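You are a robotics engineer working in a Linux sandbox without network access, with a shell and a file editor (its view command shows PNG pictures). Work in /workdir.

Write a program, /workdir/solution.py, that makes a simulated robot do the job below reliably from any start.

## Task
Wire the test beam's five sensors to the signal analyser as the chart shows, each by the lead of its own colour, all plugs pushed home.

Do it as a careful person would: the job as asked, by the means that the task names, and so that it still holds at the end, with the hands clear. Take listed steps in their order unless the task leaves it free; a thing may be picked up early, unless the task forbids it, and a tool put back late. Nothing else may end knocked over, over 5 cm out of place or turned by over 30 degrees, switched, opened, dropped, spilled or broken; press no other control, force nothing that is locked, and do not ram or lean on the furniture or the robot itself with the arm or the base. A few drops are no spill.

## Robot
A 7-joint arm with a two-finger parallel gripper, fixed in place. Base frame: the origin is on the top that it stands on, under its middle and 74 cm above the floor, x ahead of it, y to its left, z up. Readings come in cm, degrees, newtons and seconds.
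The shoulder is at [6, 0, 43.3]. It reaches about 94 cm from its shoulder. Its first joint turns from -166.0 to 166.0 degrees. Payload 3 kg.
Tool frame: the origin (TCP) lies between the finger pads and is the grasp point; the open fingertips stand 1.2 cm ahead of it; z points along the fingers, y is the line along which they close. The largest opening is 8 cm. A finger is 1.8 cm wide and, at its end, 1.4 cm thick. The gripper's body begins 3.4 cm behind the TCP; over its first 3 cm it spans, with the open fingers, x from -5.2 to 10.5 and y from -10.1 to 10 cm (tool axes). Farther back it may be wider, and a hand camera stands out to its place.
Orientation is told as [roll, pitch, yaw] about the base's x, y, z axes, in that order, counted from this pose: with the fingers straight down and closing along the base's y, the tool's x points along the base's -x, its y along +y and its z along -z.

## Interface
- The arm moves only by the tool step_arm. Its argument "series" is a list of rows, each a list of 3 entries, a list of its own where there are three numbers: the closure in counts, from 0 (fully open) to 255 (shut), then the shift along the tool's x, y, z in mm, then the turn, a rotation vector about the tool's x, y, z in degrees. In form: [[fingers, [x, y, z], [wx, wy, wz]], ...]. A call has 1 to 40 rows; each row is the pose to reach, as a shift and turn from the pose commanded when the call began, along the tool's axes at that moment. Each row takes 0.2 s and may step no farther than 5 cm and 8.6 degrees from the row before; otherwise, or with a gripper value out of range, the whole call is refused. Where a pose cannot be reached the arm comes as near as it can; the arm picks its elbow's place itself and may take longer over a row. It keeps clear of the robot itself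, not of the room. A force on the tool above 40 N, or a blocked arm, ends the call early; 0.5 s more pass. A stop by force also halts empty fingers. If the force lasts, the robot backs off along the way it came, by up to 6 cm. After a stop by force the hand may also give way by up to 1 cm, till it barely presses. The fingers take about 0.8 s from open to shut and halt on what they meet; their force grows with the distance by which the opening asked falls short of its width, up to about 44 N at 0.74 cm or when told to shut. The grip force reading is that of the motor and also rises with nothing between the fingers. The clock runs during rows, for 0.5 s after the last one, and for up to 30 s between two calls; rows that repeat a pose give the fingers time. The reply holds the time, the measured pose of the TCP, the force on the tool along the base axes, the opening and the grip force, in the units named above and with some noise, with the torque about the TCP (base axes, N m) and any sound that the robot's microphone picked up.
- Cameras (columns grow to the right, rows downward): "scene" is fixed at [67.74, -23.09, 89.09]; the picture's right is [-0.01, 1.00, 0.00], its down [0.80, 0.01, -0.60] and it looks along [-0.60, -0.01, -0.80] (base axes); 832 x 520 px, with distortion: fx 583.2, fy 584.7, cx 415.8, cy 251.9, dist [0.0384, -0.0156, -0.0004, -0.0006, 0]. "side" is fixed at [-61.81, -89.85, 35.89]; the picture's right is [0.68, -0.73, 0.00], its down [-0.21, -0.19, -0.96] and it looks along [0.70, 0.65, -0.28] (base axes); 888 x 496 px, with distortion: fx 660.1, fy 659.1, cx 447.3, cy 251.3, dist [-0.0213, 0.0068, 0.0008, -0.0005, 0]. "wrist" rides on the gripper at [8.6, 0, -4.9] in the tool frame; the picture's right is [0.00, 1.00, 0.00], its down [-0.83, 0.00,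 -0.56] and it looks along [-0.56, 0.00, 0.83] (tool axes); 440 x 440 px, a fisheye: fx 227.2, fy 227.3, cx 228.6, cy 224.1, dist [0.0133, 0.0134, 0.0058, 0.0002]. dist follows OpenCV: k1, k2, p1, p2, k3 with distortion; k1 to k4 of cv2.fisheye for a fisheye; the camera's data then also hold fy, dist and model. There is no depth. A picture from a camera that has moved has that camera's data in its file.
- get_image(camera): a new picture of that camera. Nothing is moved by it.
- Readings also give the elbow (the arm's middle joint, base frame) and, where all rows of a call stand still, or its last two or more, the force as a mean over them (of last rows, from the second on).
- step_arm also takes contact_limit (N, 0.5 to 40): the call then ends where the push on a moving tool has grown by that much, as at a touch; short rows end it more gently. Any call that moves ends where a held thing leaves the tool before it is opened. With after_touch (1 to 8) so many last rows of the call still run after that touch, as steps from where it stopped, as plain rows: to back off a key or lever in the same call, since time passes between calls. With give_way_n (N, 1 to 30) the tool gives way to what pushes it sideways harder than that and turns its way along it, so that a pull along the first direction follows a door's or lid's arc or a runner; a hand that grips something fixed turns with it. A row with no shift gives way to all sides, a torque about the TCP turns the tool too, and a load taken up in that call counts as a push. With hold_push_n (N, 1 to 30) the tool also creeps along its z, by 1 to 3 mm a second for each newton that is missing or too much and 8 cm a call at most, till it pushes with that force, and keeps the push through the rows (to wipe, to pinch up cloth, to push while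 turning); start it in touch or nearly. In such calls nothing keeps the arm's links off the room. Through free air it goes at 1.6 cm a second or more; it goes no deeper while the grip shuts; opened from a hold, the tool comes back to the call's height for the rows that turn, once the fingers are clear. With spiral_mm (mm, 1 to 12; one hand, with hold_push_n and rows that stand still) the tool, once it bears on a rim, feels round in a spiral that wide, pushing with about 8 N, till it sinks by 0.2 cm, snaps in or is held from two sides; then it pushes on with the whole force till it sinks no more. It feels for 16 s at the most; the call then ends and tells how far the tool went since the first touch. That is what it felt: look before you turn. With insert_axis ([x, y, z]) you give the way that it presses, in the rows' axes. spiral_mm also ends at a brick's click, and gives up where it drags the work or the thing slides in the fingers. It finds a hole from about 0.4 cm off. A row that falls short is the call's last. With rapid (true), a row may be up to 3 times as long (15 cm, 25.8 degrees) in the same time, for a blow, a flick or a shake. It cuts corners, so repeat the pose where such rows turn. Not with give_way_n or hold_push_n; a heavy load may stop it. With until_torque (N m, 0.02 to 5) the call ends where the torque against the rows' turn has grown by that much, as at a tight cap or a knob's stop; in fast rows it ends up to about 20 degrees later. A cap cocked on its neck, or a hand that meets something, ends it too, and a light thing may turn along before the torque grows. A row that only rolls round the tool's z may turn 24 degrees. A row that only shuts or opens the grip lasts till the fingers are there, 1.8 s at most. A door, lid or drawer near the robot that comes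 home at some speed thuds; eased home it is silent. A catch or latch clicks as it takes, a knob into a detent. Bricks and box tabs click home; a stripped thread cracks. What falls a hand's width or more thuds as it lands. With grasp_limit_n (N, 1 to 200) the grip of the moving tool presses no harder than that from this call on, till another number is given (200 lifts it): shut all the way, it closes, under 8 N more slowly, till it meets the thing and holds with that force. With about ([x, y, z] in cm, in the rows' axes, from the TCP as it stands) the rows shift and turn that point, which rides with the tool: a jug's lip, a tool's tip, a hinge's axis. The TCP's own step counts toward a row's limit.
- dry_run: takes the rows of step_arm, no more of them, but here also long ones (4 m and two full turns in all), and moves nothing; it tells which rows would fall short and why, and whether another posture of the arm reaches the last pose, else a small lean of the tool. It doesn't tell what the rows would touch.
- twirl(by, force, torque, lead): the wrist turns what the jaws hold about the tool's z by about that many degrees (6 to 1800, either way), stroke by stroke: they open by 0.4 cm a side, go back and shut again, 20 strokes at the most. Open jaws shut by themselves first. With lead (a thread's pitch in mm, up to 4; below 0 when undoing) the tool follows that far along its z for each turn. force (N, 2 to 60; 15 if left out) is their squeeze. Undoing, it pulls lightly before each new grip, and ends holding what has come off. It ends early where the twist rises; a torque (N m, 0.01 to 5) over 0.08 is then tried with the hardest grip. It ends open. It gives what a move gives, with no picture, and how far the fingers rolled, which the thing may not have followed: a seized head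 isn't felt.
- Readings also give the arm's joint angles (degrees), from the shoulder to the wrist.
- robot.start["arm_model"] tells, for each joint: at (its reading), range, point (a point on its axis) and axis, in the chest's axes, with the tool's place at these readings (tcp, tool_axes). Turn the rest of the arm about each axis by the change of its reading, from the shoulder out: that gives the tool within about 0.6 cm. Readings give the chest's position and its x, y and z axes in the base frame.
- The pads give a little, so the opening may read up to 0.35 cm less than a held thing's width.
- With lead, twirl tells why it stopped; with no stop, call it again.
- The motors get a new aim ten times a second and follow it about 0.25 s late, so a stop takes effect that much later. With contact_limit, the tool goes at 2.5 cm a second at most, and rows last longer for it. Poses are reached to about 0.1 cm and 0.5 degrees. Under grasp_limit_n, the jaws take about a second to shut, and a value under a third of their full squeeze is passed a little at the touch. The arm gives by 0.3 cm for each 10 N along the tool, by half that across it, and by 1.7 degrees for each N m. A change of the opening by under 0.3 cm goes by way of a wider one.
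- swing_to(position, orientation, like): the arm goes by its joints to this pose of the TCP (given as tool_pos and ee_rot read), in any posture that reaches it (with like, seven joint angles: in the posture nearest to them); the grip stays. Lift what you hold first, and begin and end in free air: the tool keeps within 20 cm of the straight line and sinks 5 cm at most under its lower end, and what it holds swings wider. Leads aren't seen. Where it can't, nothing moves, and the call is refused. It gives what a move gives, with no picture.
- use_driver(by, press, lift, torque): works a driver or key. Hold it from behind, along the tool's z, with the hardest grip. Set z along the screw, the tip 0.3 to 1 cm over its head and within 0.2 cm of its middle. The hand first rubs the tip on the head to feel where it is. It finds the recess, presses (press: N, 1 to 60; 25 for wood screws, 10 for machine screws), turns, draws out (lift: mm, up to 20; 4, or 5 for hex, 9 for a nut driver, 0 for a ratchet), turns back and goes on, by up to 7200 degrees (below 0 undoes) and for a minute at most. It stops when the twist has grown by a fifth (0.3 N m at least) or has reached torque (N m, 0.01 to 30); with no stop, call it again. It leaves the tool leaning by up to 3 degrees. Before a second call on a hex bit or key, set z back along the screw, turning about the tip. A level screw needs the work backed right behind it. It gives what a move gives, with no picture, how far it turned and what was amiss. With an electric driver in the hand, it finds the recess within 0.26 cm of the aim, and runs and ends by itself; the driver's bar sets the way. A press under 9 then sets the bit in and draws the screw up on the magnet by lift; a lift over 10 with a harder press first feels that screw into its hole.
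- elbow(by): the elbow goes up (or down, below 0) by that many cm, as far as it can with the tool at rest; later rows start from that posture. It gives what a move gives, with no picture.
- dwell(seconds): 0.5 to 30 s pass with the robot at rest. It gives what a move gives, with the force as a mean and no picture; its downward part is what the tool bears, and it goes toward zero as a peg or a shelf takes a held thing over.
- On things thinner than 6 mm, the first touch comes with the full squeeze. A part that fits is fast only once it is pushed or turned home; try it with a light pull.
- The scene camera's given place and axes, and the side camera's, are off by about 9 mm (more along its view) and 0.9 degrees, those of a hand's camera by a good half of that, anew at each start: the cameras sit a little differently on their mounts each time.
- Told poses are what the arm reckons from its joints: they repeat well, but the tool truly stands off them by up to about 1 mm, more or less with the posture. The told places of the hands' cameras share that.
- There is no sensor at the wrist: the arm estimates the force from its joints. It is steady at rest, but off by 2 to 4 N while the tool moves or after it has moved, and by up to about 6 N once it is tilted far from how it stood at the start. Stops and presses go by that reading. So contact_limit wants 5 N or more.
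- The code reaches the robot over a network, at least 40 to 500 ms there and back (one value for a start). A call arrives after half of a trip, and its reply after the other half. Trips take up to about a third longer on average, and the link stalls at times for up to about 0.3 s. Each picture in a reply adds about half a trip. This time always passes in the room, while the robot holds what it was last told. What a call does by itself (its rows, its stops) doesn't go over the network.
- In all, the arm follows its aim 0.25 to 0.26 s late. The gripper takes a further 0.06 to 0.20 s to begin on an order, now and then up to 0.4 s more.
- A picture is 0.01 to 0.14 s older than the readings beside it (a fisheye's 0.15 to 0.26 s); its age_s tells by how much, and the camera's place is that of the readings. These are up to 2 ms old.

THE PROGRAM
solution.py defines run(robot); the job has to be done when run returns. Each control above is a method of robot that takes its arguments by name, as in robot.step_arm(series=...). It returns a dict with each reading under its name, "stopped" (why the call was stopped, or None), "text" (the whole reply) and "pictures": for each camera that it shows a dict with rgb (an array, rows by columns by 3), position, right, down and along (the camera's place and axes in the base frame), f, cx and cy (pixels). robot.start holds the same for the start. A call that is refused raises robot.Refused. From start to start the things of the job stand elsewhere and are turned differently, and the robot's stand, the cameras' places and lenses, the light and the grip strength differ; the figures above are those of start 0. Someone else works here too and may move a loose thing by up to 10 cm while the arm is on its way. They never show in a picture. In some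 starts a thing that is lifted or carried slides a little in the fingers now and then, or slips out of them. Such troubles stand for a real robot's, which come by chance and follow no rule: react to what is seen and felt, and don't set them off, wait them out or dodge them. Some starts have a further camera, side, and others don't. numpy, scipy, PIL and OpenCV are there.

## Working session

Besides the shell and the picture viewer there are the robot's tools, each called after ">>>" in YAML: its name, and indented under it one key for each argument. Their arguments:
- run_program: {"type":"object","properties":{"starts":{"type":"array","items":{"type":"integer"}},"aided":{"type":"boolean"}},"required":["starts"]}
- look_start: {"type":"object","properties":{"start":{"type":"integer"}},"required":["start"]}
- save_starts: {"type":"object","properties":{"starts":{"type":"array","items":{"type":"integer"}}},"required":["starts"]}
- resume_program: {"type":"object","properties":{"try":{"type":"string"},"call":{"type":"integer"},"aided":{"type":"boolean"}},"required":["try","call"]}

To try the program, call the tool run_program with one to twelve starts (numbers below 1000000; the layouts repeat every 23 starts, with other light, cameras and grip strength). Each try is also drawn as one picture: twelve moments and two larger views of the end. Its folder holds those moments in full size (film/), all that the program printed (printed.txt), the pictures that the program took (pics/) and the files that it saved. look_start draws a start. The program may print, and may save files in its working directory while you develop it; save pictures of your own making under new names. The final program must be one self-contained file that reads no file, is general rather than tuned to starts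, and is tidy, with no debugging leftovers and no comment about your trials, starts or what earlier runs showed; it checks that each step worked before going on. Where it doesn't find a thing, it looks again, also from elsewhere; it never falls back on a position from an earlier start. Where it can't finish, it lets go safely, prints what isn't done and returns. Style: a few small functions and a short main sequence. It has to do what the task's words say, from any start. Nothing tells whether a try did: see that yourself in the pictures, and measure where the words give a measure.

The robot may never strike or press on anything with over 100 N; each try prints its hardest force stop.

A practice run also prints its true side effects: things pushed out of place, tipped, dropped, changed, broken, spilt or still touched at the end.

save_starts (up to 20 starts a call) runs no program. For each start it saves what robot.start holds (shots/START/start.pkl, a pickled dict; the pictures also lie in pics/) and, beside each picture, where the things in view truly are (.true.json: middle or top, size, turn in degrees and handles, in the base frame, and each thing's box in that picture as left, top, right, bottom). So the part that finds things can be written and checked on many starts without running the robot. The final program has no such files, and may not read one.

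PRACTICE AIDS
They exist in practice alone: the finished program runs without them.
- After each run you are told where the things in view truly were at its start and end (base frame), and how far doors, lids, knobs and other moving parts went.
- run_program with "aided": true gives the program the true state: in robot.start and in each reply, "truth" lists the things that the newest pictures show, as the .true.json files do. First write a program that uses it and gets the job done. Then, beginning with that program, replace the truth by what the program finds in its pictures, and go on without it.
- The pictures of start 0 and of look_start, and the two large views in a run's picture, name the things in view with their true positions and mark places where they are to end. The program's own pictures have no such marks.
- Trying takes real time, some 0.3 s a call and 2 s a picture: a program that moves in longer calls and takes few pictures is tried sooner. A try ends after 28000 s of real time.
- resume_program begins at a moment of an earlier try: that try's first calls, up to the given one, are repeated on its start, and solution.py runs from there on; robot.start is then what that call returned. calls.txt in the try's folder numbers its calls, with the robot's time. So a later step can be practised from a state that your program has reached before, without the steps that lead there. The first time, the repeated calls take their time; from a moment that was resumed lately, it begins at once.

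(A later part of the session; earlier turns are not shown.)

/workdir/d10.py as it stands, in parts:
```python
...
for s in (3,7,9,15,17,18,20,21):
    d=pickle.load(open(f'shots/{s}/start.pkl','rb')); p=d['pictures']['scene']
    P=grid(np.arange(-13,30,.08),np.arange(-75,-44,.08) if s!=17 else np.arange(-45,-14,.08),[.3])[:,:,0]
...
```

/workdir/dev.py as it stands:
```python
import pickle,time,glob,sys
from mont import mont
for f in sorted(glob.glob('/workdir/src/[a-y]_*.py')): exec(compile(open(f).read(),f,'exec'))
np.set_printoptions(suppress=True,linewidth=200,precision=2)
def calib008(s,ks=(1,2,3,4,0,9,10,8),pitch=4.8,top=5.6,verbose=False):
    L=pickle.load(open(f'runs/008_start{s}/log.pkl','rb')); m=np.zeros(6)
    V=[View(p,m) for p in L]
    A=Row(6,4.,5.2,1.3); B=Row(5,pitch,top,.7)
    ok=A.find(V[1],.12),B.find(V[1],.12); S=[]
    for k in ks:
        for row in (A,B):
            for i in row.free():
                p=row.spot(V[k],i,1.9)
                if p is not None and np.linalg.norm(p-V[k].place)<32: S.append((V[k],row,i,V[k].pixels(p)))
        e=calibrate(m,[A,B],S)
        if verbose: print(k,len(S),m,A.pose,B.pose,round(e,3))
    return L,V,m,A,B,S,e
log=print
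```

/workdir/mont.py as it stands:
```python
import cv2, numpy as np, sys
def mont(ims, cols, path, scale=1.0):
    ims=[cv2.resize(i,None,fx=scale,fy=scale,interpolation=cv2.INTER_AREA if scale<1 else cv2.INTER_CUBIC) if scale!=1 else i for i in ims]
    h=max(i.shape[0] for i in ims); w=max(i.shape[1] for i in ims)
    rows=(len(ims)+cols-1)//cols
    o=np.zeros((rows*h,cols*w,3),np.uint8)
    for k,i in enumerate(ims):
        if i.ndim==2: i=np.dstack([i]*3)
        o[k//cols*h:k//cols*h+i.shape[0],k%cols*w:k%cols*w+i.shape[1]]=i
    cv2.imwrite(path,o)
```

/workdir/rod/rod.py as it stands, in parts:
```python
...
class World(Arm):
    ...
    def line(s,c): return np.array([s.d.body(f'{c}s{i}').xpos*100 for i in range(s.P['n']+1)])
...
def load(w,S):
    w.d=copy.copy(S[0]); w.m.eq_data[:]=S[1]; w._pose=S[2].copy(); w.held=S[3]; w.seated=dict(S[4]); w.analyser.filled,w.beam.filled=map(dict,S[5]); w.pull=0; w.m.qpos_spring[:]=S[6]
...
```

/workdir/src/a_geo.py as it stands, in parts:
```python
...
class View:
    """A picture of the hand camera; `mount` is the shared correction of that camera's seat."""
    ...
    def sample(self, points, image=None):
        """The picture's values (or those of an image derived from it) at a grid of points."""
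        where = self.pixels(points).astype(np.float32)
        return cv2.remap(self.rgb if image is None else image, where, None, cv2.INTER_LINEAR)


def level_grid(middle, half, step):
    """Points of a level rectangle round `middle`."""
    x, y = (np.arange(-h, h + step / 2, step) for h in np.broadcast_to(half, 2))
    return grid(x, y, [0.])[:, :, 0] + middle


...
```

```bash
cd /workdir && cat src/b_sock.py src/c_plug.py src/d_chart.py; cat exp.sh; cat exp/e2.py; cat sm.sh
```

```text
# ---------------------------------------------------------------- sockets

def round_marks(view, middle, half, radius):
    """Centres and roundness of the rings and discs on a level surface round `middle`."""
    step = radius / 10
    points = level_grid(middle, np.add(half, radius), step)
    gx, gy = np.gradient(blur(view.sample(points), .7), axis=(0, 1))
    xx, xy, yy = ((a * b).sum(2) for a, b in ((gx, gx), (gx, gy), (gy, gy)))
    damping = 1 / np.sqrt(xx + yy + 9)
    xx, xy, yy = xx * damping, xy * damping, yy * damping
    u, v = np.mgrid[-10:11, -10:11]
    disc, twice = (np.hypot(u, v) <= 10) * 1., 2 * np.arctan2(v, u)
    radial = correlate(xx - yy, disc * np.cos(twice)) + correlate(2 * xy, disc * np.sin(twice))
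    lopsided = np.hypot(correlate(xx - yy, disc), correlate(2 * xy, disc))
    score = (radial - .5 * lopsided) / correlate(xx + yy + .5, disc)
    marks = []
    for i, j in peaks(score[10:-10, 10:-10], 15, .65):
        window = np.s_[i:i + 21, j:j + 21]
        tensor = np.stack([xx[window], xy[window], xy[window], yy[window]], -1).reshape(-1, 2, 2)
        shift = meeting_point(tensor, np.column_stack([u.ravel(), v.ravel()]))
        marks.append((points[i + 10, j + 10] + step * np.r_[shift, 0], score[i + 10, j + 10]))
    return marks


def meeting_point(tensor, pixels):
    """Where the gradients of a round mark point; those of stray edges are given no weight."""
    strength = np.trace(tensor, axis1=1, axis2=2) + 1e-9
    across = strength[:, None, None] * np.eye(2) - tensor
    centre = np.zeros(2)
    for _ in range(5):
        arm = pixels - centre
        miss = np.einsum('ni,nij,nj->n', arm, across, arm) / strength
        weighted = across * (np.exp(-miss / 6) * (np.linalg.norm(arm, axis=1) < 9.5))[:, None, None]
        centre = np.linalg.solve(weighted.sum(0) + 1e-6 * np.eye(2), np.einsum('nij,nj->i', weighted, pixels))
    return centre


class Row:
    """A row of sockets; they count from the left as seen from the robot."""

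    def __init__(self, count, pitch, top, mark_radius):
        self.count, self.pitch, self.top, self.mark_radius = count, pitch, top, mark_radius
        self.pose = None
        self.filled = {}

    def socket(self, index):
        return self.pose[:3] + heading(self.pose[3]) * self.pitch * (index - (self.count - 1) / 2)

    def free(self):
        return [index for index in range(self.count) if index not in self.filled]

    def find(self, view, tolerance):
        """Looks for the pattern of the empty sockets anywhere before the camera."""
        marks = round_marks(view, np.r_[view.place[:2], self.top], 34, self.mark_radius)
        slots = np.array(self.free())
        share = (slots - slots[0]) / max(np.ptp(slots), 1)
        places = np.array([place for place, _ in marks])
        best = .75
        for first, last in combinations(sorted(places, key=lambda p: -p[1]), 2):
            if abs(np.linalg.norm(last - first) / max(np.ptp(slots), .1) / self.pitch - 1) < tolerance:
                gaps = np.linalg.norm((first + np.outer(share, last - first))[:, None] - places, axis=2)
                score = np.mean([marks[gap.argmin()][1] * (gap.min() < .3) for gap in gaps])
                if score > best:
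                    middle = first + (last - first) * ((self.count - 1) / 2 - slots[0]) / np.ptp(slots)
                    best, self.pose = score, np.r_[middle, azimuth_of(last - first)]
        return best > .75

    def spot(self, view, index, within):
        """Where the view shows this empty socket, or None."""
        marks = round_marks(view, self.socket(index), within, self.mark_radius)
        return max(marks, key=lambda mark: mark[1])[0] if marks else None


def calibrate(mount, rows, sightings):
    """Fits the camera's seat and the rows' poses to (view, row, index, pixel) sightings."""
    def misses(values):
        mount[:] = values[:6]
        for row, pose in zip(rows, values[6:].reshape(-1, 4)):
            row.pose = pose
        errors = [view.pixels(row.socket(index)) - pixel for view, row, index, pixel in sightings]
        return np.concatenate(errors + [mount / 3, [3 * (row.pose[2] - row.top) for row in rows]])

    fit = least_squares(misses, np.concatenate([mount] + [row.pose for row in rows]), loss='soft_l1', f_scale=.5)
    return np.median(np.abs(misses(fit.x)))


# ---------------------------------------------------------------- colours and plugs

# log(red / green) and log(blue / green), less those of the table top
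TINTS = {'red': (1.2, 0.), 'yellow': (.3, -.6), 'green': (-.5, -.4), 'blue': (-.25, .65), 'white': (.17, .11)}
PLUG_RADIUS = .7
# A plug along its axis, from its middle towards the pin: (from, to, radius)
CABLE, RELIEF, BODY, BARREL, PIN = (-4., -2.3, .2), (-2.3, -1.5, .35), (-1.5, 0., .7), (0., 1.3, .6), (1.3, 2.3, .2)


def tint(rgb):
    logs = np.log(np.asarray(rgb, np.float32) + 6)
    return logs[..., [0, 2]] - logs[..., [1]]


def likeness(tints, colour):
    """How much of this colour, from 0 to 1, is in pixels with these tints."""
    size, full = np.linalg.norm(tints, axis=-1) + 1e-6, np.linalg.norm(TINTS[colour])
    along = tints @ unit(TINTS[colour])
    if colour == 'white':
        return (ramp(along, .02, .15) * ramp(size, .55, .35)).astype(np.float32)
    return (ramp(along, .1 * full, .85 * full) * ramp(along / size, .8, .92)).astype(np.float32)


def cover(s, t, parts):
    """The blurred outline of these parts of a plug, s along its axis and t across."""
    inside = np.max([np.minimum(np.minimum(s - a, b - s), r - abs(t)) for a, b, r in parts], axis=0)
    length = np.minimum(s - parts[0][0], parts[-1][1] - s)
    width = np.max([np.where((s >= a) & (s <= b), r - abs(t), -1) for a, b, r in parts], axis=0)
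    return ramp(np.maximum(inside, np.minimum(length, width)), -.15, .15)


def agreement(samples, pattern):
    """The correlation of each row of samples with the pattern; faint ones count less."""
    samples, pattern = samples - samples.mean(-1, keepdims=True), unit(pattern - pattern.mean())
    return samples @ pattern / np.sqrt((samples ** 2 + .01).sum(-1))


class PlugFinder:
    """Matches a plug's outline, lying level at the height z, with one colour of one view."""

    def __init__(self, view, colour, table_tint, z=PLUG_RADIUS):
        tints = tint(blur(view.rgb, .5)) - table_tint
        self.view, self.colour, self.z = view, colour, z
        own, grey = likeness(tints, colour), likeness(tints, 'white')
        if colour == 'white':
            own = own * ramp(maximum_filter(np.linalg.norm(tints, axis=2), 3), .6, .4)
        self.maps = np.dstack([own, grey])

    def score(self, poses, step=.1):
        """How much there is a plug at each of the poses (x, y, azimuth)."""
        s, t = grid(np.arange(-3.2, 2.7, step), np.arange(-1.2, 1.21, step)).reshape(-1, 2).T
        a = np.radians(poses[:, 2:])
        x, y = poses[:, :1] + s * np.cos(a) - t * np.sin(a), poses[:, 1:2] + s * np.sin(a) + t * np.cos(a)
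        own, grey = np.moveaxis(self.view.sample(np.dstack([x, y, 0 * x + self.z]), self.maps), 2, 0)
        if self.colour == 'white':
            return agreement(own, cover(s, t, [CABLE, RELIEF, BODY, BARREL, PIN]))
        return (.75 * agreement(own, cover(s, t, [CABLE, RELIEF, BODY]))
                + .25 * agreement(grey, cover(s, t, [BARREL, PIN])))

    def near(self, place, reach):
        """The best pose near a place, and its score."""
        steps = np.arange(-reach, reach + .1, .4)
        poses = grid(place[0] + steps, place[1] + steps, np.arange(0, 360, 15)).reshape(-1, 3)
        return climb(self.score, poses[self.score(poses, .3).argmax()], [.4, .4, 12], 4)

    def everywhere(self, middle, half):
        """The poses of the plugs in a rectangle with their scores, the likeliest first."""
        points = level_grid(np.r_[middle, self.z], half, .2)
        own = self.view.sample(points, self.maps)[..., 0]
        blobs = blur(own, 2) - blur(own, 7)
        spots = sorted(peaks(blobs, 9, .25), key=lambda index: -blobs[index])[:14]
        found = []
        for pose, score in sorted((self.near(points[index], 1.2) for index in spots), key=lambda fit: -fit[1]):
            if score > .55 and all(np.linalg.norm(pose[:2] - other[:2]) > 1.2 for other, _ in found):
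                found.append((pose, score))
        return found


# ---------------------------------------------------------------- the chart

CHART_LEAN = 60
CHART_HALF_WIDTH, CHART_LENGTH = 21., 30.4
CHART_ROWS = 21. - 4.5 * np.arange(5)
# The pen strokes of the digits 1 to 6, as x, y, x, y, ...
DIGITS = ([1, 3, 5, 0, 5, 13, 1, 13, 9, 13],
          [1, 3, 2, 1, 5, 0, 8, 1, 8, 5, 2, 10, 1, 13, 9, 13],
          [1, 2, 3, 0, 7, 0, 8, 3, 7, 6, 4, 6, 7, 6, 9, 9, 7, 13, 3, 13, 1, 11],
          [7, 13, 7, 0, 6, 0, 0, 10, 9, 10],
          [8, 0, 2, 0, 1, 6, 4, 5, 7, 5, 9, 9, 7, 13, 3, 13, 1, 11],
          [8, 2, 6, 0, 4, 0, 2, 2, 1, 6, 1, 9, 2, 12, 5, 13, 8, 12, 9, 9, 8, 6, 5, 5, 1, 7])


def chart_points(poses, u, v):
    """Points of the sheet, u to the right and v up, for poses (x, y, way one faces to read it) of its foot."""
    x, y, a = (np.atleast_2d(poses)[:, [k]] for k in range(3))
    a, back, z = np.radians(a), v * np.cos(np.radians(CHART_LEAN)), v * np.sin(np.radians(CHART_LEAN))
    return np.dstack([x + back * np.cos(a) + u * np.sin(a), y + back * np.sin(a) - u * np.cos(a), z + 0 * x])


def find_chart(view):
    """The pose of the chart and how well it fits: a pale sheet with coloured lines, on the table."""
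    u, v = grid(np.arange(-23, 23.1, 2), np.arange(-2.2, 23, .75)).reshape(-1, 2).T
    row = np.abs(v[:, None] - CHART_ROWS[:4])
    line = (np.abs(v[:, None] + .7 - CHART_ROWS[:4]).min(1) < .5) & (u > -12) & (u < 10)
    square = (row.min(1) < 1.6) & (u > -16) & (u < -12)
    pattern = 1. * ((abs(u) < CHART_HALF_WIDTH + .1) & (v > 0) & ~line & ~square)
    tints = tint(view.rgb)
    paper = (ramp(np.linalg.norm(tints, axis=2), .25, .12) * ramp(view.rgb.mean(2), 60, 130)).astype(np.float32)

    def fit(sigma):
        image = blur(paper, sigma)
        return lambda poses: agreement(view.sample(chart_points(poses, u, v), image), pattern)

    poses = grid(np.arange(27, 50, 1.), np.arange(-32, 8, 3.), np.arange(-36, 37, 6)).reshape(-1, 3)
    starts = poses[np.argsort(-fit(2.5)(poses))[:8]]
    return max((climb(fit(1), start, [1, 2, 4], 5) for start in starts), key=lambda found: found[1])


def glyph(ink):
    """The biggest blot of an ink image, centred and scaled to a standard height."""
    _, labels, boxes, _ = cv2.connectedComponentsWithStats((ink > .5).astype(np.uint8))
    if len(boxes) < 2:
        return np.zeros(24 * 24)
    left, top, width, height, _ = boxes[1 + boxes[1:, 4].argmax()]
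    scale = 20 / height
    move = np.array([[scale, 0, 12 - scale * (left + width / 2)], [0, scale, 2 - scale * top]])
    return blur(cv2.warpAffine(ink.astype(np.float32), move, (24, 24)), 1).ravel()


def digit_scores(ink):
    """How much an ink image is like each of the digits 1 to 6, by its shape and by whether it has a loop."""
    looped = cv2.connectedComponents(np.pad(np.uint8(ink < .5), 1, constant_values=1), connectivity=4)[0] > 2
    lines = [np.int32(np.reshape(strokes, (-1, 2)) * [4.3, 4] + 12) for strokes in DIGITS]
    drawn = [cv2.polylines(np.zeros((80, 80), np.uint8), [line], False, 1, 10) for line in lines]
    return [agreement(glyph(ink), glyph(image)) - .1 * (looped != (digit in (4, 6)))
            for digit, image in enumerate(drawn, 1)]


def read_row(view, pose, height):
    """The tint of one row's square and line, and how much its digit is like 1 to 6."""
    def patch(u, v):
        v, u = grid(height + v, u).transpose(2, 0, 1)
        return view.sample(chart_points(pose, u.ravel(), v.ravel()).reshape(*u.shape, 3))

    grey = patch(np.arange(16.4, 20.4, .1), np.arange(2.1, -2.1, -.1)).mean(2)
    paper = np.median(tint(patch(np.arange(5, 10.), np.array([1.2, 1.8]))), (0, 1))
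    line = np.median(tint(patch(np.arange(-11, 9.), np.array([-.7]))), (0, 1))
    return line - paper, digit_scores(ramp(grey, np.percentile(grey, 80), np.percentile(grey, 3) - 1))


def read_chart(view, pose):
    """{colour: index of its channel}, or None where a row is in doubt."""
    tints, digits = zip(*(read_row(view, pose, height) for height in CHART_ROWS))
    known = np.array(list(TINTS.values())) - TINTS['white']
    _, colours = linear_sum_assignment(np.linalg.norm(np.array(tints)[:, None] - known, axis=2))
    channels = np.argmax(digits, 1)
    second, first = np.sort(digits, 1)[:, -2:].T
    log('chart', pose, channels + 1, first, second)
    if len(set(channels)) < len(channels) or min(first) < .8 or min(first - second) < .05:
        return None
    return {list(TINTS)[colour]: int(channel) for colour, channel in zip(colours, channels)}
# usage: sh exp.sh file start:variant ...
f=$1; shift
python3 - "$@" > exp/_v.py <<'P'
import sys,pickle
print('\nVARIANT =',{tuple(pickle.load(open(f'shots/{a.split(":")[0]}/start.pkl','rb'))['tool_pos']):int(a.split(':')[1]) for a in sys.argv[1:]})
P
cat src/[a-y]_*.py exp/_v.py $f src/z_dev.py > solution.py; python -c "import ast;ast.parse(open('solution.py').read())"; cat exp/_v.py
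_r0 = run
def run(robot):
    global LOW, SOUTH
    LOW, SOUTH = [(22, 3), (17, 3), (20, 8)][VARIANT[tuple(robot.start['tool_pos'])]]
    _r0(robot)
for d in "$@"; do echo "== $d"; grep -E "TROUBLE|NOTE|spiral|===|CRASH|pushed.*False" $d/log.txt | sed 's/ c[0-9]* p/ p/; s/  */ /g; s/TROUBLE/!/; s/the [a-z]* plug/plug/; s/step_arm stopped in//' | cut -c1-${W:-70} | awk '{printf "%s | ", $0} END{print ""}' | cut -c1-${N:-2500}; done
```

```bash
cd /workdir && cat rod/rod.py; ls rod; cat rod/c11.py
```

```text
# my own rough model of the leads, for comparing ways to carry them (cm outside, m inside)
import sys; sys.path.insert(0,'/workdir')
from dev import *
import mujoco
from scipy.interpolate import CubicSpline
log=lambda *a:None
snap=lambda *a:None
BGR={'red':(40,40,220),'yellow':(0,200,220),'green':(40,150,40),'blue':(220,90,30),'white':(150,150,150)}
def teardrop(n):
    h=np.array([(0,2),(3,2.1),(7,2.85),(11,3.55),(14.5,3.8),(17.5,3.3),(19.6,1.9),(20.5,0)])
    P=np.vstack([h,h[-2::-1]*[1,-1]]); s=np.r_[0,np.cumsum(np.linalg.norm(np.diff(P,axis=0),axis=1))]
    c=CubicSpline(s,P,bc_type=((1,[1,0]),(1,[-1,0])))(np.linspace(0,s[-1],600)); s=np.r_[0,np.cumsum(np.linalg.norm(np.diff(c,axis=0),axis=1))]
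    u=np.linspace(0,s[-1],n+1); return np.column_stack([np.interp(u,s,c[:,0]),np.interp(u,s,c[:,1])])
def S(v,k=.01): return ' '.join(f'{x*k:.6g}' for x in np.ravel(v))
def Q(R): q=Rotation.from_matrix(R).as_quat(); return np.r_[q[3],q[:3]]
def lead_xml(c,mid,az,z,P):
    n=P['n']; T=teardrop(n); l=np.linalg.norm(T[1]-T[0]); w=P['rho']*9.81; EI=w*(P['Lg']/100)**3; k=EI/(l/100)
    # body frames: x along the cable. plug 0 (root) has its pin along -x; its twin lies to -y, i.e. on the left as seen along the pin
    R=turn([0,0,az+180]); p0=np.r_[mid,z]+R@[0,2,0]
    def plug(sg): return (f'<geom type="capsule" fromto="{S([sg*-.55,0,0,sg*.8,0,0])}" size="0.007" mass="{P["m"]*.9}" condim="6" friction="{P["mu"]} .0005 {P["roll"]}" contype="1" conaffinity="1"/>'
        f'<geom type="capsule" fromto="{S([sg*-2.1,0,0,sg*-1,0,0])}" size="0.002" mass="{P["m"]*.1}" contype="1" conaffinity="1"/>')
    x=f'<body name="{c}0" pos="{S(p0)}" quat="{S(Q(R),1)}"><freejoint/>'+plug(1)
    ang=np.r_[0,np.degrees(np.unwrap(np.arctan2(*np.diff(T,axis=0).T[::-1]))),-180]; d=k*P['damp']
    Jf=lambda g:''.join(f'<joint axis="{a}" stiffness="{g*k*f:.4g}" damping="{g*d*f:.4g}" armature="{P["arm"]*g}"/>' for a,f in (('1 0 0',P['tw']),('0 1 0',1),('0 0 1',1)))
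    for i in range(n):
        x+=f'<body name="{c}s{i}" pos="{S([2.1 if i==0 else l,0,0])}" euler="0 0 {ang[i+1]-ang[i]}">{Jf(P['g'] if i==0 else 1)}<geom type="capsule" fromto="{S([0,0,0,l,0,0])}" size="0.002" mass="{P["rho"]*l/100}" contype="3" conaffinity="3" friction="{P["mu"]}"/>'
    x+=f'<body name="{c}s{n}" pos="{S([l,0,0])}" euler="0 0 {ang[-1]-ang[-2]}">{Jf(P['g'])}<inertial pos="0 0 0" mass="1e-5" diaginertia="1e-10 1e-10 1e-10"/><body name="{c}1" pos="0.021 0 0" euler="0 0 180">'+plug(1)
    return x+'</body>'*(n+3)
PAR=dict(n=26,rho=.016,Lg=7.5,m=.005,tw=.67,mu=.8,roll=.0001,damp=.05,g=8,y=35,arm=1e-7)
LAY={'red':((-6.8,-19),90),'green':((0,-19),90),'white':((7,-19),90),'blue':((-1,-53),180),'yellow':((-3.6,-61),180)}
CH={'red':1,'yellow':2,'green':0,'blue':5,'white':3}; SN={'red':0,'yellow':1,'green':2,'blue':3,'white':4}
class World(Arm):
    def __init__(s,colours,ana=(22.5,-25.3,-90),dy=0,lay={},**P):
        P={**PAR,**P}; s.P=P; s.colours=colours
        s.analyser,s.beam=Row(6,4.,5.2,1.3),Row(5,4.8,5.6,.7); s.analyser.pose=np.array([ana[0],ana[1]+dy,5.2,ana[2]]); s.beam.pose=np.array([22.5,3.3+dy,5.6,-90])
        def B(n,m,h,e=(0,0,0),t=1): return f'<geom name="{n}" type="box" pos="{S(m)}" size="{S(h)}" quat="{S(Q(turn([0,0,e[2]])@turn([0,e[1],0])),1)}" contype="{t}" conaffinity="{t}" friction="{P["mu"]}"/>'
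        s.solids=[('table',[40,-10,-5],[51,66,5],0),('ana',[ana[0],ana[1]+dy,2.6],[12.5,6,2.6],ana[2]),('beam',[22.5,6+dy,3.2],[1.6,15,.4],0),('base',[22.5,6+dy,.5],[4.5,16,.5],0),
            ('plate',[-1.75,3.4,8.5],[16.75,17.1,1.5],0),('ped',[0,0,3.5],[9.5,9.5,3.5],0),('col',[2,0,25],[10,8,15],0)]+[(f'sn{i}',s.beam.socket(i)-[0,0,1],[1,1,1],0) for i in range(5)]
        G=''.join(B(n,m,h,(0,0,y),2 if n.startswith('sn') else 1) for n,m,h,y in s.solids)+B('chart',[37+7.5+.4,-20,13],[15,20,.5],(0,-60,0))
        H=B('hb',[0,0,-6.4],[2,10,3],t=2)+B('hc',[8.6,0,-6.2],[2,1.3,1.6],t=2)+B('hx',[-3.5,0,-6],[1.7,1.5,1.8],t=2)+B('f0',[0,1.75,-1.1],[.9,.7,2.3],t=2)+B('f1',[0,-1.75,-1.1],[.9,.7,2.3],t=2)
        L=''.join(lead_xml(c,np.add({**LAY,**lay}[c][0],[0,dy]),{**LAY,**lay}[c][1],.72+.45*i*(c in lay),P) for i,c in enumerate(colours))
        E=''.join(f'<weld name="{c}{i}{k}" body1="{b}" body2="{c}{i}" active="false" solref=".005 1" solimp=".9999 .9999 .001" torquescale="1"/>' for c in colours for i in (0,1) for k,b in (('h','hand'),('w','world')))
        s.m=mujoco.MjModel.from_xml_string(f'<mujoco><option timestep="0.002" integrator="implicitfast" jacobian="sparse" cone="pyramidal"/><size memory="64M"/><default><geom solref=".008 1"/></default><worldbody>{G}<body name="hand" mocap="true">{H}</body>{L}</worldbody><equality>{E}</equality></mujoco>')
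        s.d=mujoco.MjData(s.m); s.bend=s.m.jnt_qposadr[s.m.jnt_type==3].reshape(-1,3)[:,1:]; s._pose=hand_pose([14,-41,28],180,20); s.film=[]; s.held=None; s.pull=0; s.seated={}
        s.channels,s.sensors,s.arm=CH,SN,s; s.put(s._pose); s.wait(.5)
    pose=property(lambda s:s._pose.copy()); place=property(lambda s:s._pose[:3].copy()); reply={'joint angles':[0]*6+[-70]}
    def put(s,p): s._pose=p; s.d.mocap_pos[0]=p[:3]/100; s.d.mocap_quat[0]=Q(hand_axes(p))
    def set(s):
        e=s.d.qpos[s.bend]-s.m.qpos_spring[s.bend]; n=np.linalg.norm(e,axis=1,keepdims=True)+1e-9
        s.m.qpos_spring[s.bend]+=.3*e*np.maximum(1-np.radians(s.P['y'])/n,0)
    def wait(s,t): mujoco.mj_step(s.m,s.d,int(t/.002))
    def move(s,*poses,step=3.5,ease=1):
        for st in s.way(poses,step,ease):
            a=unwound(s._pose); qa,qb=Q(hand_axes(a)),Q(hand_axes(st)); qb*=np.sign(qa@qb)
            for u in np.arange(1,26)/25:
                s.d.mocap_pos[0]=(a[:3]+u*(st[:3]-a[:3]))/100; s.d.mocap_quat[0]=unit(qa+u*(qb-qa)); mujoco.mj_step(s.m,s.d,4)
                if u*25%5<.01: s.set()
            s._pose=st
            if s.held and s.seated.get(s.held[0]):
                e=s.m.equality(f'{s.held[0]}{s.held[1]}h').id; f=s.d.efc_force[:s.d.ne][s.d.efc_id[:s.d.ne]==e][:3]; s.pull=max(s.pull,np.linalg.norm(f))
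        s.wait(.3)
    def plug(s,c,i):
        b=s.d.body(f'{c}{i}'); R=b.xmat.reshape(3,3); return b.xpos*100,-R[:,0],R[:,1]*(1 if i else -1)   # place, pin, twin
    def flat(s,c,i): p,a,_=s.plug(c,i); return np.r_[p[:2],azimuth_of(a)]
    def side(s,c,i): p,a,t=s.plug(c,i); return np.degrees(np.arctan2(t@np.cross(UP,a),t[2]))   # +90 twin left, -90 right
    def weld(s,name,p,R):
        e=s.m.equality(name); e.data[:3]=0; e.data[3:6]=p/100; e.data[6:10]=Q(R); s.d.eq_active[e.id]=1
    def ideal(s,c,i,pin):
        R=s.d.body(f'{c}{i}').xmat.reshape(3,3); return Rotation.align_vectors([pin],[-R[:,0]])[0].as_matrix()@R
    def ghost(s,on):
        for n in ('hb','hc','hx','f0','f1'): g=s.m.geom(n); g.contype[0]=g.conaffinity[0]=0 if on else 2
    def pick(s,c,i,yaw=0):
        f=s.flat(c,i); g=grasp_pose(f,yaw); s.put(over(g)); s.move(g); H=hand_axes(g); pin=heading(g[3])
        s.weld(f'{c}{i}h',(np.r_[f[:2],.7]-g[:3])@H,H.T@s.ideal(c,i,pin)); s.held=c,i; s.wait(.2); s.move(over(g)); return PLUG_RADIUS-g[2]
    def seat(s,row,k,az):
        c,i=s.held; t=plugging_pose(row.socket(k),az,-.85); s.move(shifted(t,1.6*UP),ease=3); s.move(shifted(t,-PIN_DEPTH*UP),step=.8)
        s.weld(f'{c}{i}w',row.socket(k)+1.33*UP,s.ideal(c,i,-UP)); s.d.eq_active[s.m.equality(f'{c}{i}h').id]=0; s.held=None; s.seated[c]=1; row.filled[k]=c
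        s.move(beside(s.pose))
    def ends(s,c): return [(s.analyser,CH[c]),(s.beam,SN[c])]
    def line(s,c): return np.array([s.d.body(f'{c}s{i}').xpos*100 for i in range(s.P['n']+1)])
    def gap(s,c):
        L=s.line(c); return distance(np.vstack([L,(L[1:]+L[:-1])/2]),OWN_STAND).min()-.2
    def stats(s,c): L=s.line(c); return f'{c} centre {L.mean(0).round(1)} top {L[:,2].max():.1f} x {L[:,0].min():.1f}..{L[:,0].max():.1f} gap {s.gap(c):.1f}'
    def shot(s,tag='',k=4.2):
        im=np.full((int(k*(56+30)),int(k*92),3),245,np.uint8)
        top=lambda p:(int(k*(p[1]+70)),int(k*(p[0]+14))); sd=lambda p:(int(k*(p[1]+70)),int(k*(85-p[2]*.9)))
        for n,m,h,y in s.solids[1:]:
            c=np.array([[a,b,1] for a,b in((-1,-1),(1,-1),(1,1),(-1,1))])*h@turn([0,0,y]).T+m; cv2.polylines(im,[np.array([top(p) for p in c])],True,(90,90,90))
            if n in('ana','plate','beam'): cv2.rectangle(im,sd([0,c[:,1].min(),m[2]-h[2]]),sd([0,c[:,1].max(),m[2]+h[2]]),(180,180,180))
        for f in top,sd:
            for c in s.colours:
                cv2.polylines(im,[np.array([f(p) for p in s.line(c)])],False,BGR[c],2,cv2.LINE_AA)
                for i in 0,1: p,a,_=s.plug(c,i); cv2.line(im,f(p-2*a),f(p+1.3*a),BGR[c],5); cv2.line(im,f(p),f(p+2.3*a),(0,0,0),2)
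        cv2.putText(im,tag,(73,14),0,.45,(0,0,0),1); cv2.rectangle(im,(0,0),im.shape[1::-1],(0,0,0)); s.film.append(im); return im
def above_of(row,k,az): return shifted(plugging_pose(row.socket(k),az,-.85),8.5*UP-1.5*heading(az))
def lay(w,spot,above):
    start=unwound(w.pose); middle=np.clip(start[:2]-14*heading(start[3])[:2],[-4,-60],[10,-33])
    w.move(hand_pose([*middle,HANGING_HEIGHT],min(start[3],280),min(start[4],20)),step=2.5,ease=6)
    ways=[outward_at(np.r_[spot[:2],h]-past*heading(spot[2]),t) for past,h,t in LANDING]; ways=[shifted(p,3.5*heading(p[3])) for p in ways]
    w.move(at_height(ways[0],HANGING_HEIGHT-2),step=2,ease=6); w.wait(.5); w.move(*ways[1:],step=1.5,ease=4); w.move(at_height(above,26),above,step=2,ease=4)
def carry13(w,above):
    w.move(at_height(w.pose,13),hand_pose([11,-40,16],290,-20),ease=3); w.move(hand_pose([20,-22,21],340,-45),at_height(above,20),above,step=2.5,ease=3)
from multiprocessing import Pool
import copy
def vary(k):
    r=np.random.default_rng(k)
    return dict(Lg=r.uniform(7.5,9),y=r.uniform(22,36),tw=r.uniform(.6,1.1),m=r.uniform(.003,.009),mu=r.uniform(.5,1),roll=10**r.uniform(-4.5,-3.3),ana=(r.uniform(22,23.4),r.uniform(-26.5,-24),-90+r.normal()*5))
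def first_end(w,c,sd,spot,az=None):
    i=0 if w.side(c,0)*sd>0 else 1; az=az or w.analyser.pose[3]+450
    w.pick(c,i); lay(w,np.array(spot,float),above_of(w.analyser,CH[c],az)); w.seat(w.analyser,CH[c],az); come_back(w); return 1-i
def save(w): return copy.copy(w.d),w.m.eq_data.copy(),w._pose.copy(),w.held,dict(w.seated),[dict(r.filled) for r in (w.analyser,w.beam)],w.m.qpos_spring.copy()
def load(w,S):
    w.d=copy.copy(S[0]); w.m.eq_data[:]=S[1]; w._pose=S[2].copy(); w.held=S[3]; w.seated=dict(S[4]); w.analyser.filled,w.beam.filled=map(dict,S[5]); w.pull=0; w.m.qpos_spring[:]=S[6]
def H(x,y,z,az,t=-45,r=0): return hand_pose([x,y,z],az,t,r)
SPOT={'green':(0,-38,222),'white':(3,-48,228),'red':(2,-44,230),'yellow':(2,-46,228),'blue':(-2,-54,218)}
def dense(L): return np.vstack([L[:-1]+(L[1:]-L[:-1])*u for u in (0,.25,.5,.75)])
def cover_of(w,p,skip=()):
    P=np.vstack([dense(w.line(c)) for c in w.colours if c not in skip]); P=P[(P[:,2]>p[2]-.1)&(P[:,2]<p[2]+2.2)]
    return np.linalg.norm(P[:,:2]-p[:2],axis=1).min(initial=9)
_seat=World.seat
def seat(s,row,k,az):
    c,i=s.held; t=plugging_pose(row.socket(k),az,-.85); s.move(shifted(t,1.6*UP),ease=3); s.move(shifted(t,.1*UP),step=.8); s.cover=cover_of(s,row.socket(k)); s.move(shifted(t,-PIN_DEPTH*UP),step=.6)
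    s.weld(f'{c}{i}w',row.socket(k)+1.33*UP,s.ideal(c,i,-UP)); s.d.eq_active[s.m.equality(f'{c}{i}h').id]=0; s.held=None; s.seated[c]=1; row.filled[k]=c
    s.move(beside(s.pose))
World.seat=seat
def dump(w,f): S=save(w); pickle.dump(((w.d.qpos.copy(),w.d.qvel.copy(),w.d.eq_active.copy(),w.d.mocap_pos.copy(),w.d.mocap_quat.copy()),)+S[1:],open(f,'wb'))
def undump(w,f):
    S=pickle.load(open(f,'rb')); w.d.qpos[:],w.d.qvel[:],w.d.eq_active[:],w.d.mocap_pos[:],w.d.mocap_quat[:]=S[0]; load(w,(w.d,)+S[1:]); mujoco.mj_forward(w.m,w.d)
ALL=['yellow','blue','red','white','green']
def trim(im): return im[:,70:][[*range(0,16),*range(50,215),*range(280,361)]]
def grow(w,c,P):
    n=World((w.colours if w else [])+[c],**P)
    if w:
        n.d.qpos[:w.m.nq]=w.d.qpos; n.m.qpos_spring[:w.m.nq]=w.m.qpos_spring; n.m.eq_data[:w.m.neq]=w.m.eq_data; n.d.eq_active[:w.m.neq]=w.d.eq_active; n.d.qvel[:]=0; n.d.qacc_warmstart[:]=0
        n.seated=dict(w.seated); n.film=w.film; n.analyser.filled=dict(w.analyser.filled); n.beam.filled=dict(w.beam.filled); mujoco.mj_forward(n.m,n.d)
    return n
def seat_side(s,row,k,az):
    c,i=s.held; t=plugging_pose(row.socket(k),az,-.85); s.cover0=cover_of(s,row.socket(k)); e=heading(az)
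    s.move(shifted(t,2.2*e+.3*UP),ease=3); s.move(shifted(t,-.9*e+.25*UP),shifted(t,.2*UP),step=.6); s.cover=cover_of(s,row.socket(k)); s.move(shifted(t,-PIN_DEPTH*UP),step=.6)
    s.weld(f'{c}{i}w',row.socket(k)+1.33*UP,s.ideal(c,i,-UP)); s.d.eq_active[s.m.equality(f'{c}{i}h').id]=0; s.held=None; s.seated[c]=1; row.filled[k]=c
    s.move(beside(s.pose))
def coil(A,ab,snug=0,side=3,S=18,E=9,z=18,a=(245,255,290),t=(20,10,-25),N=9,E3=7,back=None):
    P=[H(A[0]-11,A[1]-S-4,z-2,240,25),H(A[0]+E-2,A[1]-S,z,a[0],t[0]),H(A[0]+E,A[1]-4,z,a[1],t[1]),H(A[0]+E3,A[1]+N,z,a[2],t[2])]
    if A[1]+snug>ab[1]+1: P+=[H(ab[0]+side,A[1]+snug,ab[2],min(ab[3],350))]
    if back is not None: P+=[shifted(ab,back)]
    return P+[ab]
def near(w,c,p):
    P=dense(dense(w.line(c))); P=P[(P[:,2]>p[2]-.1)&(P[:,2]<p[2]+1.4)]; return np.linalg.norm(P[:,:2]-p[:2],axis=1).min(initial=9)
c1.py
c10.py
c11.py
c2.py
c3.py
c4.pkl
c4.py
c5.py
c6.py
c7.py
c8.py
c9.py
ctx0.pkl
ctx1.pkl
ctx2.pkl
ctx3.pkl
rod.py
from rod import *
V=[(360,dict()),(325,dict()),(400,dict()),(360,dict(back=[-6,-4,0])),(325,dict(back=[-6,-4,0])),(325,dict(snug=25,side=-5,back=[-6,0,0])),(325,dict(snug=35,side=-5,back=[-6,0,0])),(400,dict(snug=35,side=5,back=[6,0,0])),(400,dict(snug=25,side=5,back=[6,0,0]))]
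def one(a):
    az,k=a; c='green'; w=World([c],**vary(k)); j=first_end(w,c,-1,SPOT[c],az); w.pick(c,j); S=save(w); R=[]
    for b,v in V:
        load(w,S); w.move(at_height(w.pose,11),*coil(w.analyser.socket(CH[c]),above_of(w.beam,SN[c],b),**v),step=3,ease=3); w.seat(w.beam,SN[c],b); come_back(w)
        R.append([w.gap(c),near(w,c,w.analyser.socket(1)),near(w,c,w.beam.socket(4)),near(w,c,w.beam.socket(3))]); w.shot(str(np.round(R[-1],1)))
    return R,w.film
if __name__=='__main__':
    J=[(az,k) for az in (360,328) for k in range(4)]
    R=Pool(2).map(one,J,1); A=np.array([r for r,_ in R]).reshape(2,4,len(V),4)
    for i in 0,1:
        for n,v in enumerate(V): print(J[4*i][0],v,'gap',A[i,:,n,0].round(1),'CH2',A[i,:,n,1].round(1),'w',A[i,:,n,2].round(1),'b',A[i,:,n,3].min().round(1))
    mont([trim(f)[:,60:260] for _,F in R[1::2] for f in F],len(V),'/workdir/v/a.png',1)
```

```bash
cd /workdir && cat dev.py | head -40; cat v5.py; ls runs | tail -30; cat runs/013_start12/log.txt | cut -c1-220 | head -90
```

```text
import pickle,time,glob,sys
from mont import mont
for f in sorted(glob.glob('/workdir/src/[a-y]_*.py')): exec(compile(open(f).read(),f,'exec'))
np.set_printoptions(suppress=True,linewidth=200,precision=2)
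def calib008(s,ks=(1,2,3,4,0,9,10,8),pitch=4.8,top=5.6,verbose=False):
    L=pickle.load(open(f'runs/008_start{s}/log.pkl','rb')); m=np.zeros(6)
    V=[View(p,m) for p in L]
    A=Row(6,4.,5.2,1.3); B=Row(5,pitch,top,.7)
    ok=A.find(V[1],.12),B.find(V[1],.12); S=[]
    for k in ks:
        for row in (A,B):
            for i in row.free():
                p=row.spot(V[k],i,1.9)
                if p is not None and np.linalg.norm(p-V[k].place)<32: S.append((V[k],row,i,V[k].pixels(p)))
        e=calibrate(m,[A,B],S)
        if verbose: print(k,len(S),m,A.pose,B.pose,round(e,3))
    return L,V,m,A,B,S,e
log=print
# scene pictures chosen by tag substrings:  v5.py zmax run:first:last ...
import pickle,sys,cv2,numpy as np,itertools
from mont import mont
def crop(p,lo=(-10,-55,0),hi=(38,18,float(sys.argv[1]))):
    P=np.array(list(itertools.product(*zip(lo,hi))),float); A=np.column_stack([p['right'],p['down'],p['along']]); l=(P-p['position'])@A
    uv=l[:,:2]/l[:,2:]*p['f']+[p['cx'],p['cy']]; a=np.maximum(uv.min(0),0).astype(int); b=uv.max(0).astype(int)
    i=p['rgb'][a[1]:b[1],a[0]:b[0],::-1]; k=min(500/i.shape[1],400/i.shape[0]); i=cv2.resize(i,None,fx=k,fy=k,interpolation=cv2.INTER_AREA)
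    cv2.putText(i,p['tag'],(5,20),0,.6,(0,255,255),2); return i
I=[]
for a in sys.argv[2:]:
    r,ks=a.split(':'); L=pickle.load(open('runs/'+r+'/log.pkl','rb'))
    for k in ks.split(','):
        if '-' in k: lo,hi=map(int,k.split('-')); I+=[crop(p) for p in L[lo:hi+1] if p['cam']=='scene']
        else:
            p=L[int(k)]
            if p['cam']=='scene': I.append(crop(p))
            else: i=cv2.resize(p['rgb'][...,::-1],(400,400)); cv2.putText(i,p['tag'],(5,20),0,.6,(0,255,255),2); I.append(i)
mont(I,3,'v/b.png')
008_start1
008_start17
008_start18
008_start3
008_start7
008_start8
009_start0
009_start12
009_start2
009_start5
010_start0
010_start12
010_start19
010_start2
011_start0
011_start12
011_start19
011_start2
012_start0
012_start12
012_start19
012_start2
013_start0
013_start12
013_start19
013_start2
014_start0
014_start12
014_start2
014_start22
[22 c13 p4] chart [ 38.81  -7.38 -18.38] [2 3 1 6 4] [0.9  0.91 0.89 0.9  0.9 ] [0.72 0.75 0.61 0.74 0.66]
[37 c19 p6] survey [ 0.31 -0.17  0.27 -0.    0.1  -0.25] [ 22.26 -25.23   5.28 -94.08] [ 22.45   3.47   5.67 -89.93] [ 38.81  -7.38 -18.38] {'red': 1, 'yellow': 2, 'green': 0, 'blue': 5, 'white': 3} {'red': 0, 'yellow': 
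[37 c19 p6] === yellow 0
[44 c23 p7] plugs yellow [array([ -3.85, -58.97, 183.75,   0.84]), array([ -3.83, -62.9 , 184.5 ,   0.81])]
[44 c23 p7] options [(0.21708311, array([ -3.85, -58.97, 183.75]), (0, 45, 0)), (0.40330756, array([ -3.83, -62.9 , 184.5 ]), (0, 45, 0))]
[50 c26 p8] close [ -3.73 -58.82 180.  ] 0.93 [-0. -0. -0.] 0.01
[60 c30 p8] gripped -0.01 1.29
[61 c31 p8] azimuth -30.0 1.2
[61 c31 p8] spot [  1.18 -44.45 225.  ]
[84 c37 p9] socket [ 22.4  -23.24   5.28] [-0.06 -0.05  0.  ] 1.29
[84 c38 p10] above [ 21.86 -22.9   16.89 -34.43 -45.    -0.07] [([14.0, -23.6, 6.8], None, 20.0), ([8.1, -39.2, 0.7], 90, None), ([21.2, -22.4, 16.2], 0, None)]
[93 c41 p10] pushed [ 0.11 -0.02 -1.2 ] [2.5, 1.0, 2.4] True
[100 c45 p11] after [ 13.86 -41.06  25.95 -51.28 -45.     0.28] [([13.7, -24.7, 3.1], None, 10.4), ([8.2, -39.0, 0.7], 90, None), ([22.4, -23.3, 6.5], 0, None)]
[100 c45 p11] === yellow 0
[108 c49 p12] plugs yellow [array([  8.07, -38.97, 240.  ,   0.87]), array([  9.07, -17.77, 165.75,   0.71]), array([  9.17, -19.87, 171.75,   0.7 ]), array([ 25.6 , -19.9 , 258.  ,   0.56])]
[108 c49 p12] options [(5.190273, array([  8.07, -38.97, 240.  ]), (0, 0, 0))]
[114 c52 p13] close [  8.25 -38.57 240.  ] 0.88 [ 0. -0. -0.] 0.02
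[123 c56 p13] gripped -0.02 1.26
[125 c57 p13] TROUBLE the yellow plug is not held well
[139 c64 p14] after [  1.62 -44.01  18.03 224.7    0.1   -0.  ] [([11.4, -30.0, 3.7], None, 10.4), ([1.0, -44.9, 0.7], 90, None), ([22.4, -23.3, 6.5], 0, None)]
[139 c64 p14] === yellow 1
[144 c68 p15] plugs yellow [array([  0.8 , -44.95, 225.  ,   0.91]), array([  7.8 , -24.55, 135.75,   0.58]), array([ 25.6 , -19.9 , 256.5 ,   0.56])]
[144 c68 p15] options [(5.978567e-05, array([  0.8 , -44.95, 225.  ]), (0, 45, 0))]
[156 c71 p15] flattened [-0.03 -0.04 -0.08]
[160 c75 p16] close [  0.8  -44.65 228.  ] 0.92 [ 0. -0. -0.] 0.0
[170 c79 p16] gripped -0.0 1.3
[172 c80 p16] azimuth 0.0 1.5
[184 c84 p17] socket [22.44  8.27  5.67] [-0.07 -0.11  0.  ] 1.3
[184 c85 p18] above [ 21.71   8.29  17.3    0.11 -45.2   -0.21] [([19.8, -6.6, 13.8], None, 20.5), ([20.9, 8.3, 16.5], 1, None), ([22.4, -23.3, 6.5], 0, None)]
[192 c88 p18] pushed [ 0.06  0.05 -1.14] [0.1, 0.3, 1.7] True
[201 c92 p19] after [ 13.97 -41.01  25.97 -51.17 -45.     0.07] [([20.2, -6.8, 7.8], None, 10.9), ([22.5, 8.2, 6.9], 0, None), ([22.4, -23.3, 6.5], 0, None)]
[201 c92 p19] === blue 0
[209 c96 p20] plugs blue [array([ -1.7 , -51.22, 188.25,   0.9 ]), array([ -1.28, -55.15, 188.25,   0.88]), array([-14.55, -75.52, 315.75,   0.57]), array([-12.43, -67.1 , 101.25,   0.56])]
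[209 c96 p20] options [(0.1143769, array([ -1.7 , -51.22, 188.25]), (0, 45, 0)), (0.6875106, array([ -1.28, -55.15, 188.25]), (0, 45, 0))]
[214 c99 p21] close [ -1.58 -51.1  186.  ] 0.93 [ 0. -0. -0.] 0.0
[224 c103 p21] gripped -0.0 1.27
[225 c104 p21] azimuth -5.0 1.45
[225 c104 p21] spot [  8.02 -64.21 245.  ]
[235 c106 p21] short [  6.05 -74.66  50.   293.72 -45.     0.  ] [  7.41 -65.81  50.72 256.85 -22.7    0.37] [-98.5, 54.8, 30.9, 22.5, -17.4, 126.7, -159.9] idth: 1.27
grasp_force: 30.1
joint angles: [-98.5, 54.8, 30.9, 22.5, -17.4, 126.7, -159.9]
elbow: [5.8, -30.22, 55.7]
out of reach, approached as far as the arm can: row 14 (row 14: the arm is stretched; short by 0.6 cm and 2.0 degrees)
joints allow a turn about the tool's z of: [280.0, -50.0]
chest position: [0.0, 0.02, 43.29]
chest axes: [[1.0, 0.0001, 0.0], [-0.0001, 1.0, 0.0], [0.0, 0.0, 1.0]]
[235 c106 p21] TROUBLE a pose is out of reach
[249 c112 p22] after [  9.87 -60.25  17.99 244.97  45.1    0.07] [([27.0, -55.0, 0.3], None, 0.7), ([48.2, -60.2, 0.7], 90, None), ([8.3, -63.6, 0.7], 90, None)]
[249 c112 p22] === blue 1
[255 c116 p23] plugs blue [array([  8.35, -64.07, 253.5 ,   0.86]), array([-14.6 , -75.55, 316.5 ,   0.58]), array([-12.43, -67.15, 100.5 ,   0.56])]
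[255 c116 p23] options [(0.2755448, array([  8.35, -64.07, 253.5 ]), (0, 45, 0))]
[267 c119 p23] flattened [-0.01 -0.01 -0.01]
[271 c123 p24] close [  8.57 -63.7  254.25] 0.93 [ 0. -0. -0.] 0.0
[281 c127 p24] gripped -0.01 1.29
[282 c128 p24] azimuth -5.0 1.45
[282 c128 p24] spot [ -2.7  -49.21 210.  ]
[304 c134 p25] socket [ 21.54 -35.21   5.28] [-0.02 -0.08  0.  ] 1.29
[304 c135 p26] above [ 20.9  -35.05  16.99  -8.86 -44.7   -0.14] [([9.3, -37.5, 7.0], None, 19.8), ([-2.6, -52.7, 0.7], 90, None), ([20.1, -34.9, 16.1], 1, None)]
[313 c138 p26] pushed [ 0.02  0.03 -1.04] [-0.8, 0.2, 2.1] True
[320 c142 p27] after [ 13.98 -40.9   25.97 -51.16 -44.9   -0.14] [([8.7, -37.6, 3.9], None, 10.3), ([-2.7, -52.4, 0.7], 90, None), ([21.6, -35.3, 6.5], 0, None)]
[320 c142 p27] === blue 1
[328 c146 p28] plugs blue [array([ -3.  , -52.62, 220.5 ,   0.9 ]), array([ 27.47, -31.12,  -1.5 ,   0.61]), array([  4.77, -30.07, 180.  ,   0.59]), array([ 24.2 , -33.85, 174.75,   0.57]), array([-12.43, -67.12, 100.5 
[328 c146 p28] options [(0.0700581, array([ -3.  , -52.62, 220.5 ]), (0, 45, 0))]
[339 c149 p28] flattened [0.03 0.01 0.05]
[343 c153 p29] close [ -2.8  -52.4  219.75] 0.93 [ 0. -0. -0.] 0.0
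[353 c157 p29] gripped -0.01 1.3
[355 c158 p29] azimuth 0.0 1.5
[367 c162 p30] socket [22.46 -1.33  5.67] [-0.09 -0.09  0.  ] 1.3
[367 c163 p31] above [ 21.76  -1.3   17.34   0.06 -45.2    0.14] [([19.9, -17.7, 14.3], None, 20.7), ([21.0, -1.3, 16.7], 1, None), ([21.6, -35.3, 6.5], 0, None)]
[376 c166 p31] pushed [ 0.06  0.03 -1.22] [-1.6, 0.4, -0.1] True
[384 c170 p32] after [ 13.87 -40.94  26.02 -51.09 -45.    -0.21] [([20.0, -17.7, 8.7], None, 11.1), ([22.5, -1.4, 6.9], 1, None), ([21.6, -35.3, 6.5], 0, None)]
[384 c170 p32] === red 0
[392 c174 p33] plugs red [array([ -9.  , -18.32,  96.  ,   0.77]), array([ -5.23, -18.27,  93.  ,   0.77])]
[392 c174 p33] options [(0.89425504, array([ -9.  , -18.32,  96.  ]), (0, 45, 0)), (0.41371924, array([ -5.23, -18.27,  93.  ]), (0, 45, 0))]
[398 c177 p34] close [ -5.03 -18.7   87.75] 0.91 [-0.1  0.  -0. ] 0.04
[408 c181 p34] gripped -0.0 1.27
[409 c182 p34] azimuth 15.0 0.61
[409 c182 p34] spot [  4.33 -45.46 235.  ]
[435 c188 p35] socket [ 22.68 -19.25   5.28] [-0.02 -0.09  0.  ] 1.27
[435 c189 p36] above [ 22.05 -19.46  16.96  11.01 -45.    -0.21] [([13.2, -34.9, 9.9], None, 20.0), ([3.3, -54.6, 1.3], 61, None), ([21.2, -19.6, 16.2], 1, None)]
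[444 c192 p36] pushed [ 0.04  0.04 -1.19] [-1.9, -0.4, 0.3] True
[452 c196 p37] after [ 14.04 -41.06  25.88 -50.93 -45.1    0.42] [([13.4, -32.7, 4.3], None, 10.4), ([3.5, -52.0, 0.7], 90, None), ([22.7, -19.3, 6.5], 2, None)]
[452 c196 p37] === red 0
[460 c200 p38] plugs red [array([  3.4 , -52.3 , 261.  ,   0.86]), array([ 25.92, -15.  , 258.75,   0.61]), array([ 22.45, -14.35, 267.  ,   0.57])]
[460 c200 p38] options [(1.3037932, array([  3.4, -52.3, 261. ]), (-10, 45, 0))]
[471 c203 p38] flattened [-0.01  0.02 -0.04]
[476 c207 p39] close [  3.4  -52.15 262.5 ] 0.91 [ 0. -0. -0.] 0.0
[486 c211 p39] gripped -0.02 1.27
[488 c212 p39] azimuth 20.0 1.3
[500 c216 p40] socket [22.44 13.07  5.67] [-0.04 -0.11  0.  ] 1.27
```

```bash
cd /workdir && cat > v7.py <<'E'
from dev import *
I=[]
for s in range(23):
    p=pickle.load(open(f'shots/{s}/start.pkl','rb'))['pictures']['wrist']; v=View(p,np.zeros(6))
    P=level_grid([8,-43,0.3],(22,34),.2); im=v.sample(P).astype(np.uint8)[...,::-1].copy()
    for x in range(-10,31,10): cv2.line(im,(0,int((x+14)*5)),(6,int((x+14)*5)),(0,0,255))
    for y in range(-70,-9,10): cv2.line(im,(int((y+77)*5),0),(int((y+77)*5),6),(0,0,255))
    cv2.putText(im,str(s),(5,215),0,.6,(0,255,255),2); I.append(im)
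mont(I,5,'v/a.png',1)
E
python v7.py; cat mont.py
```

```text
import cv2, numpy as np, sys
def mont(ims, cols, path, scale=1.0):
    ims=[cv2.resize(i,None,fx=scale,fy=scale,interpolation=cv2.INTER_AREA if scale<1 else cv2.INTER_CUBIC) if scale!=1 else i for i in ims]
    h=max(i.shape[0] for i in ims); w=max(i.shape[1] for i in ims)
    rows=(len(ims)+cols-1)//cols
    o=np.zeros((rows*h,cols*w,3),np.uint8)
    for k,i in enumerate(ims):
        if i.ndim==2: i=np.dstack([i]*3)
        o[k//cols*h:k//cols*h+i.shape[0],k%cols*w:k%cols*w+i.shape[1]]=i
    cv2.imwrite(path,o)
```

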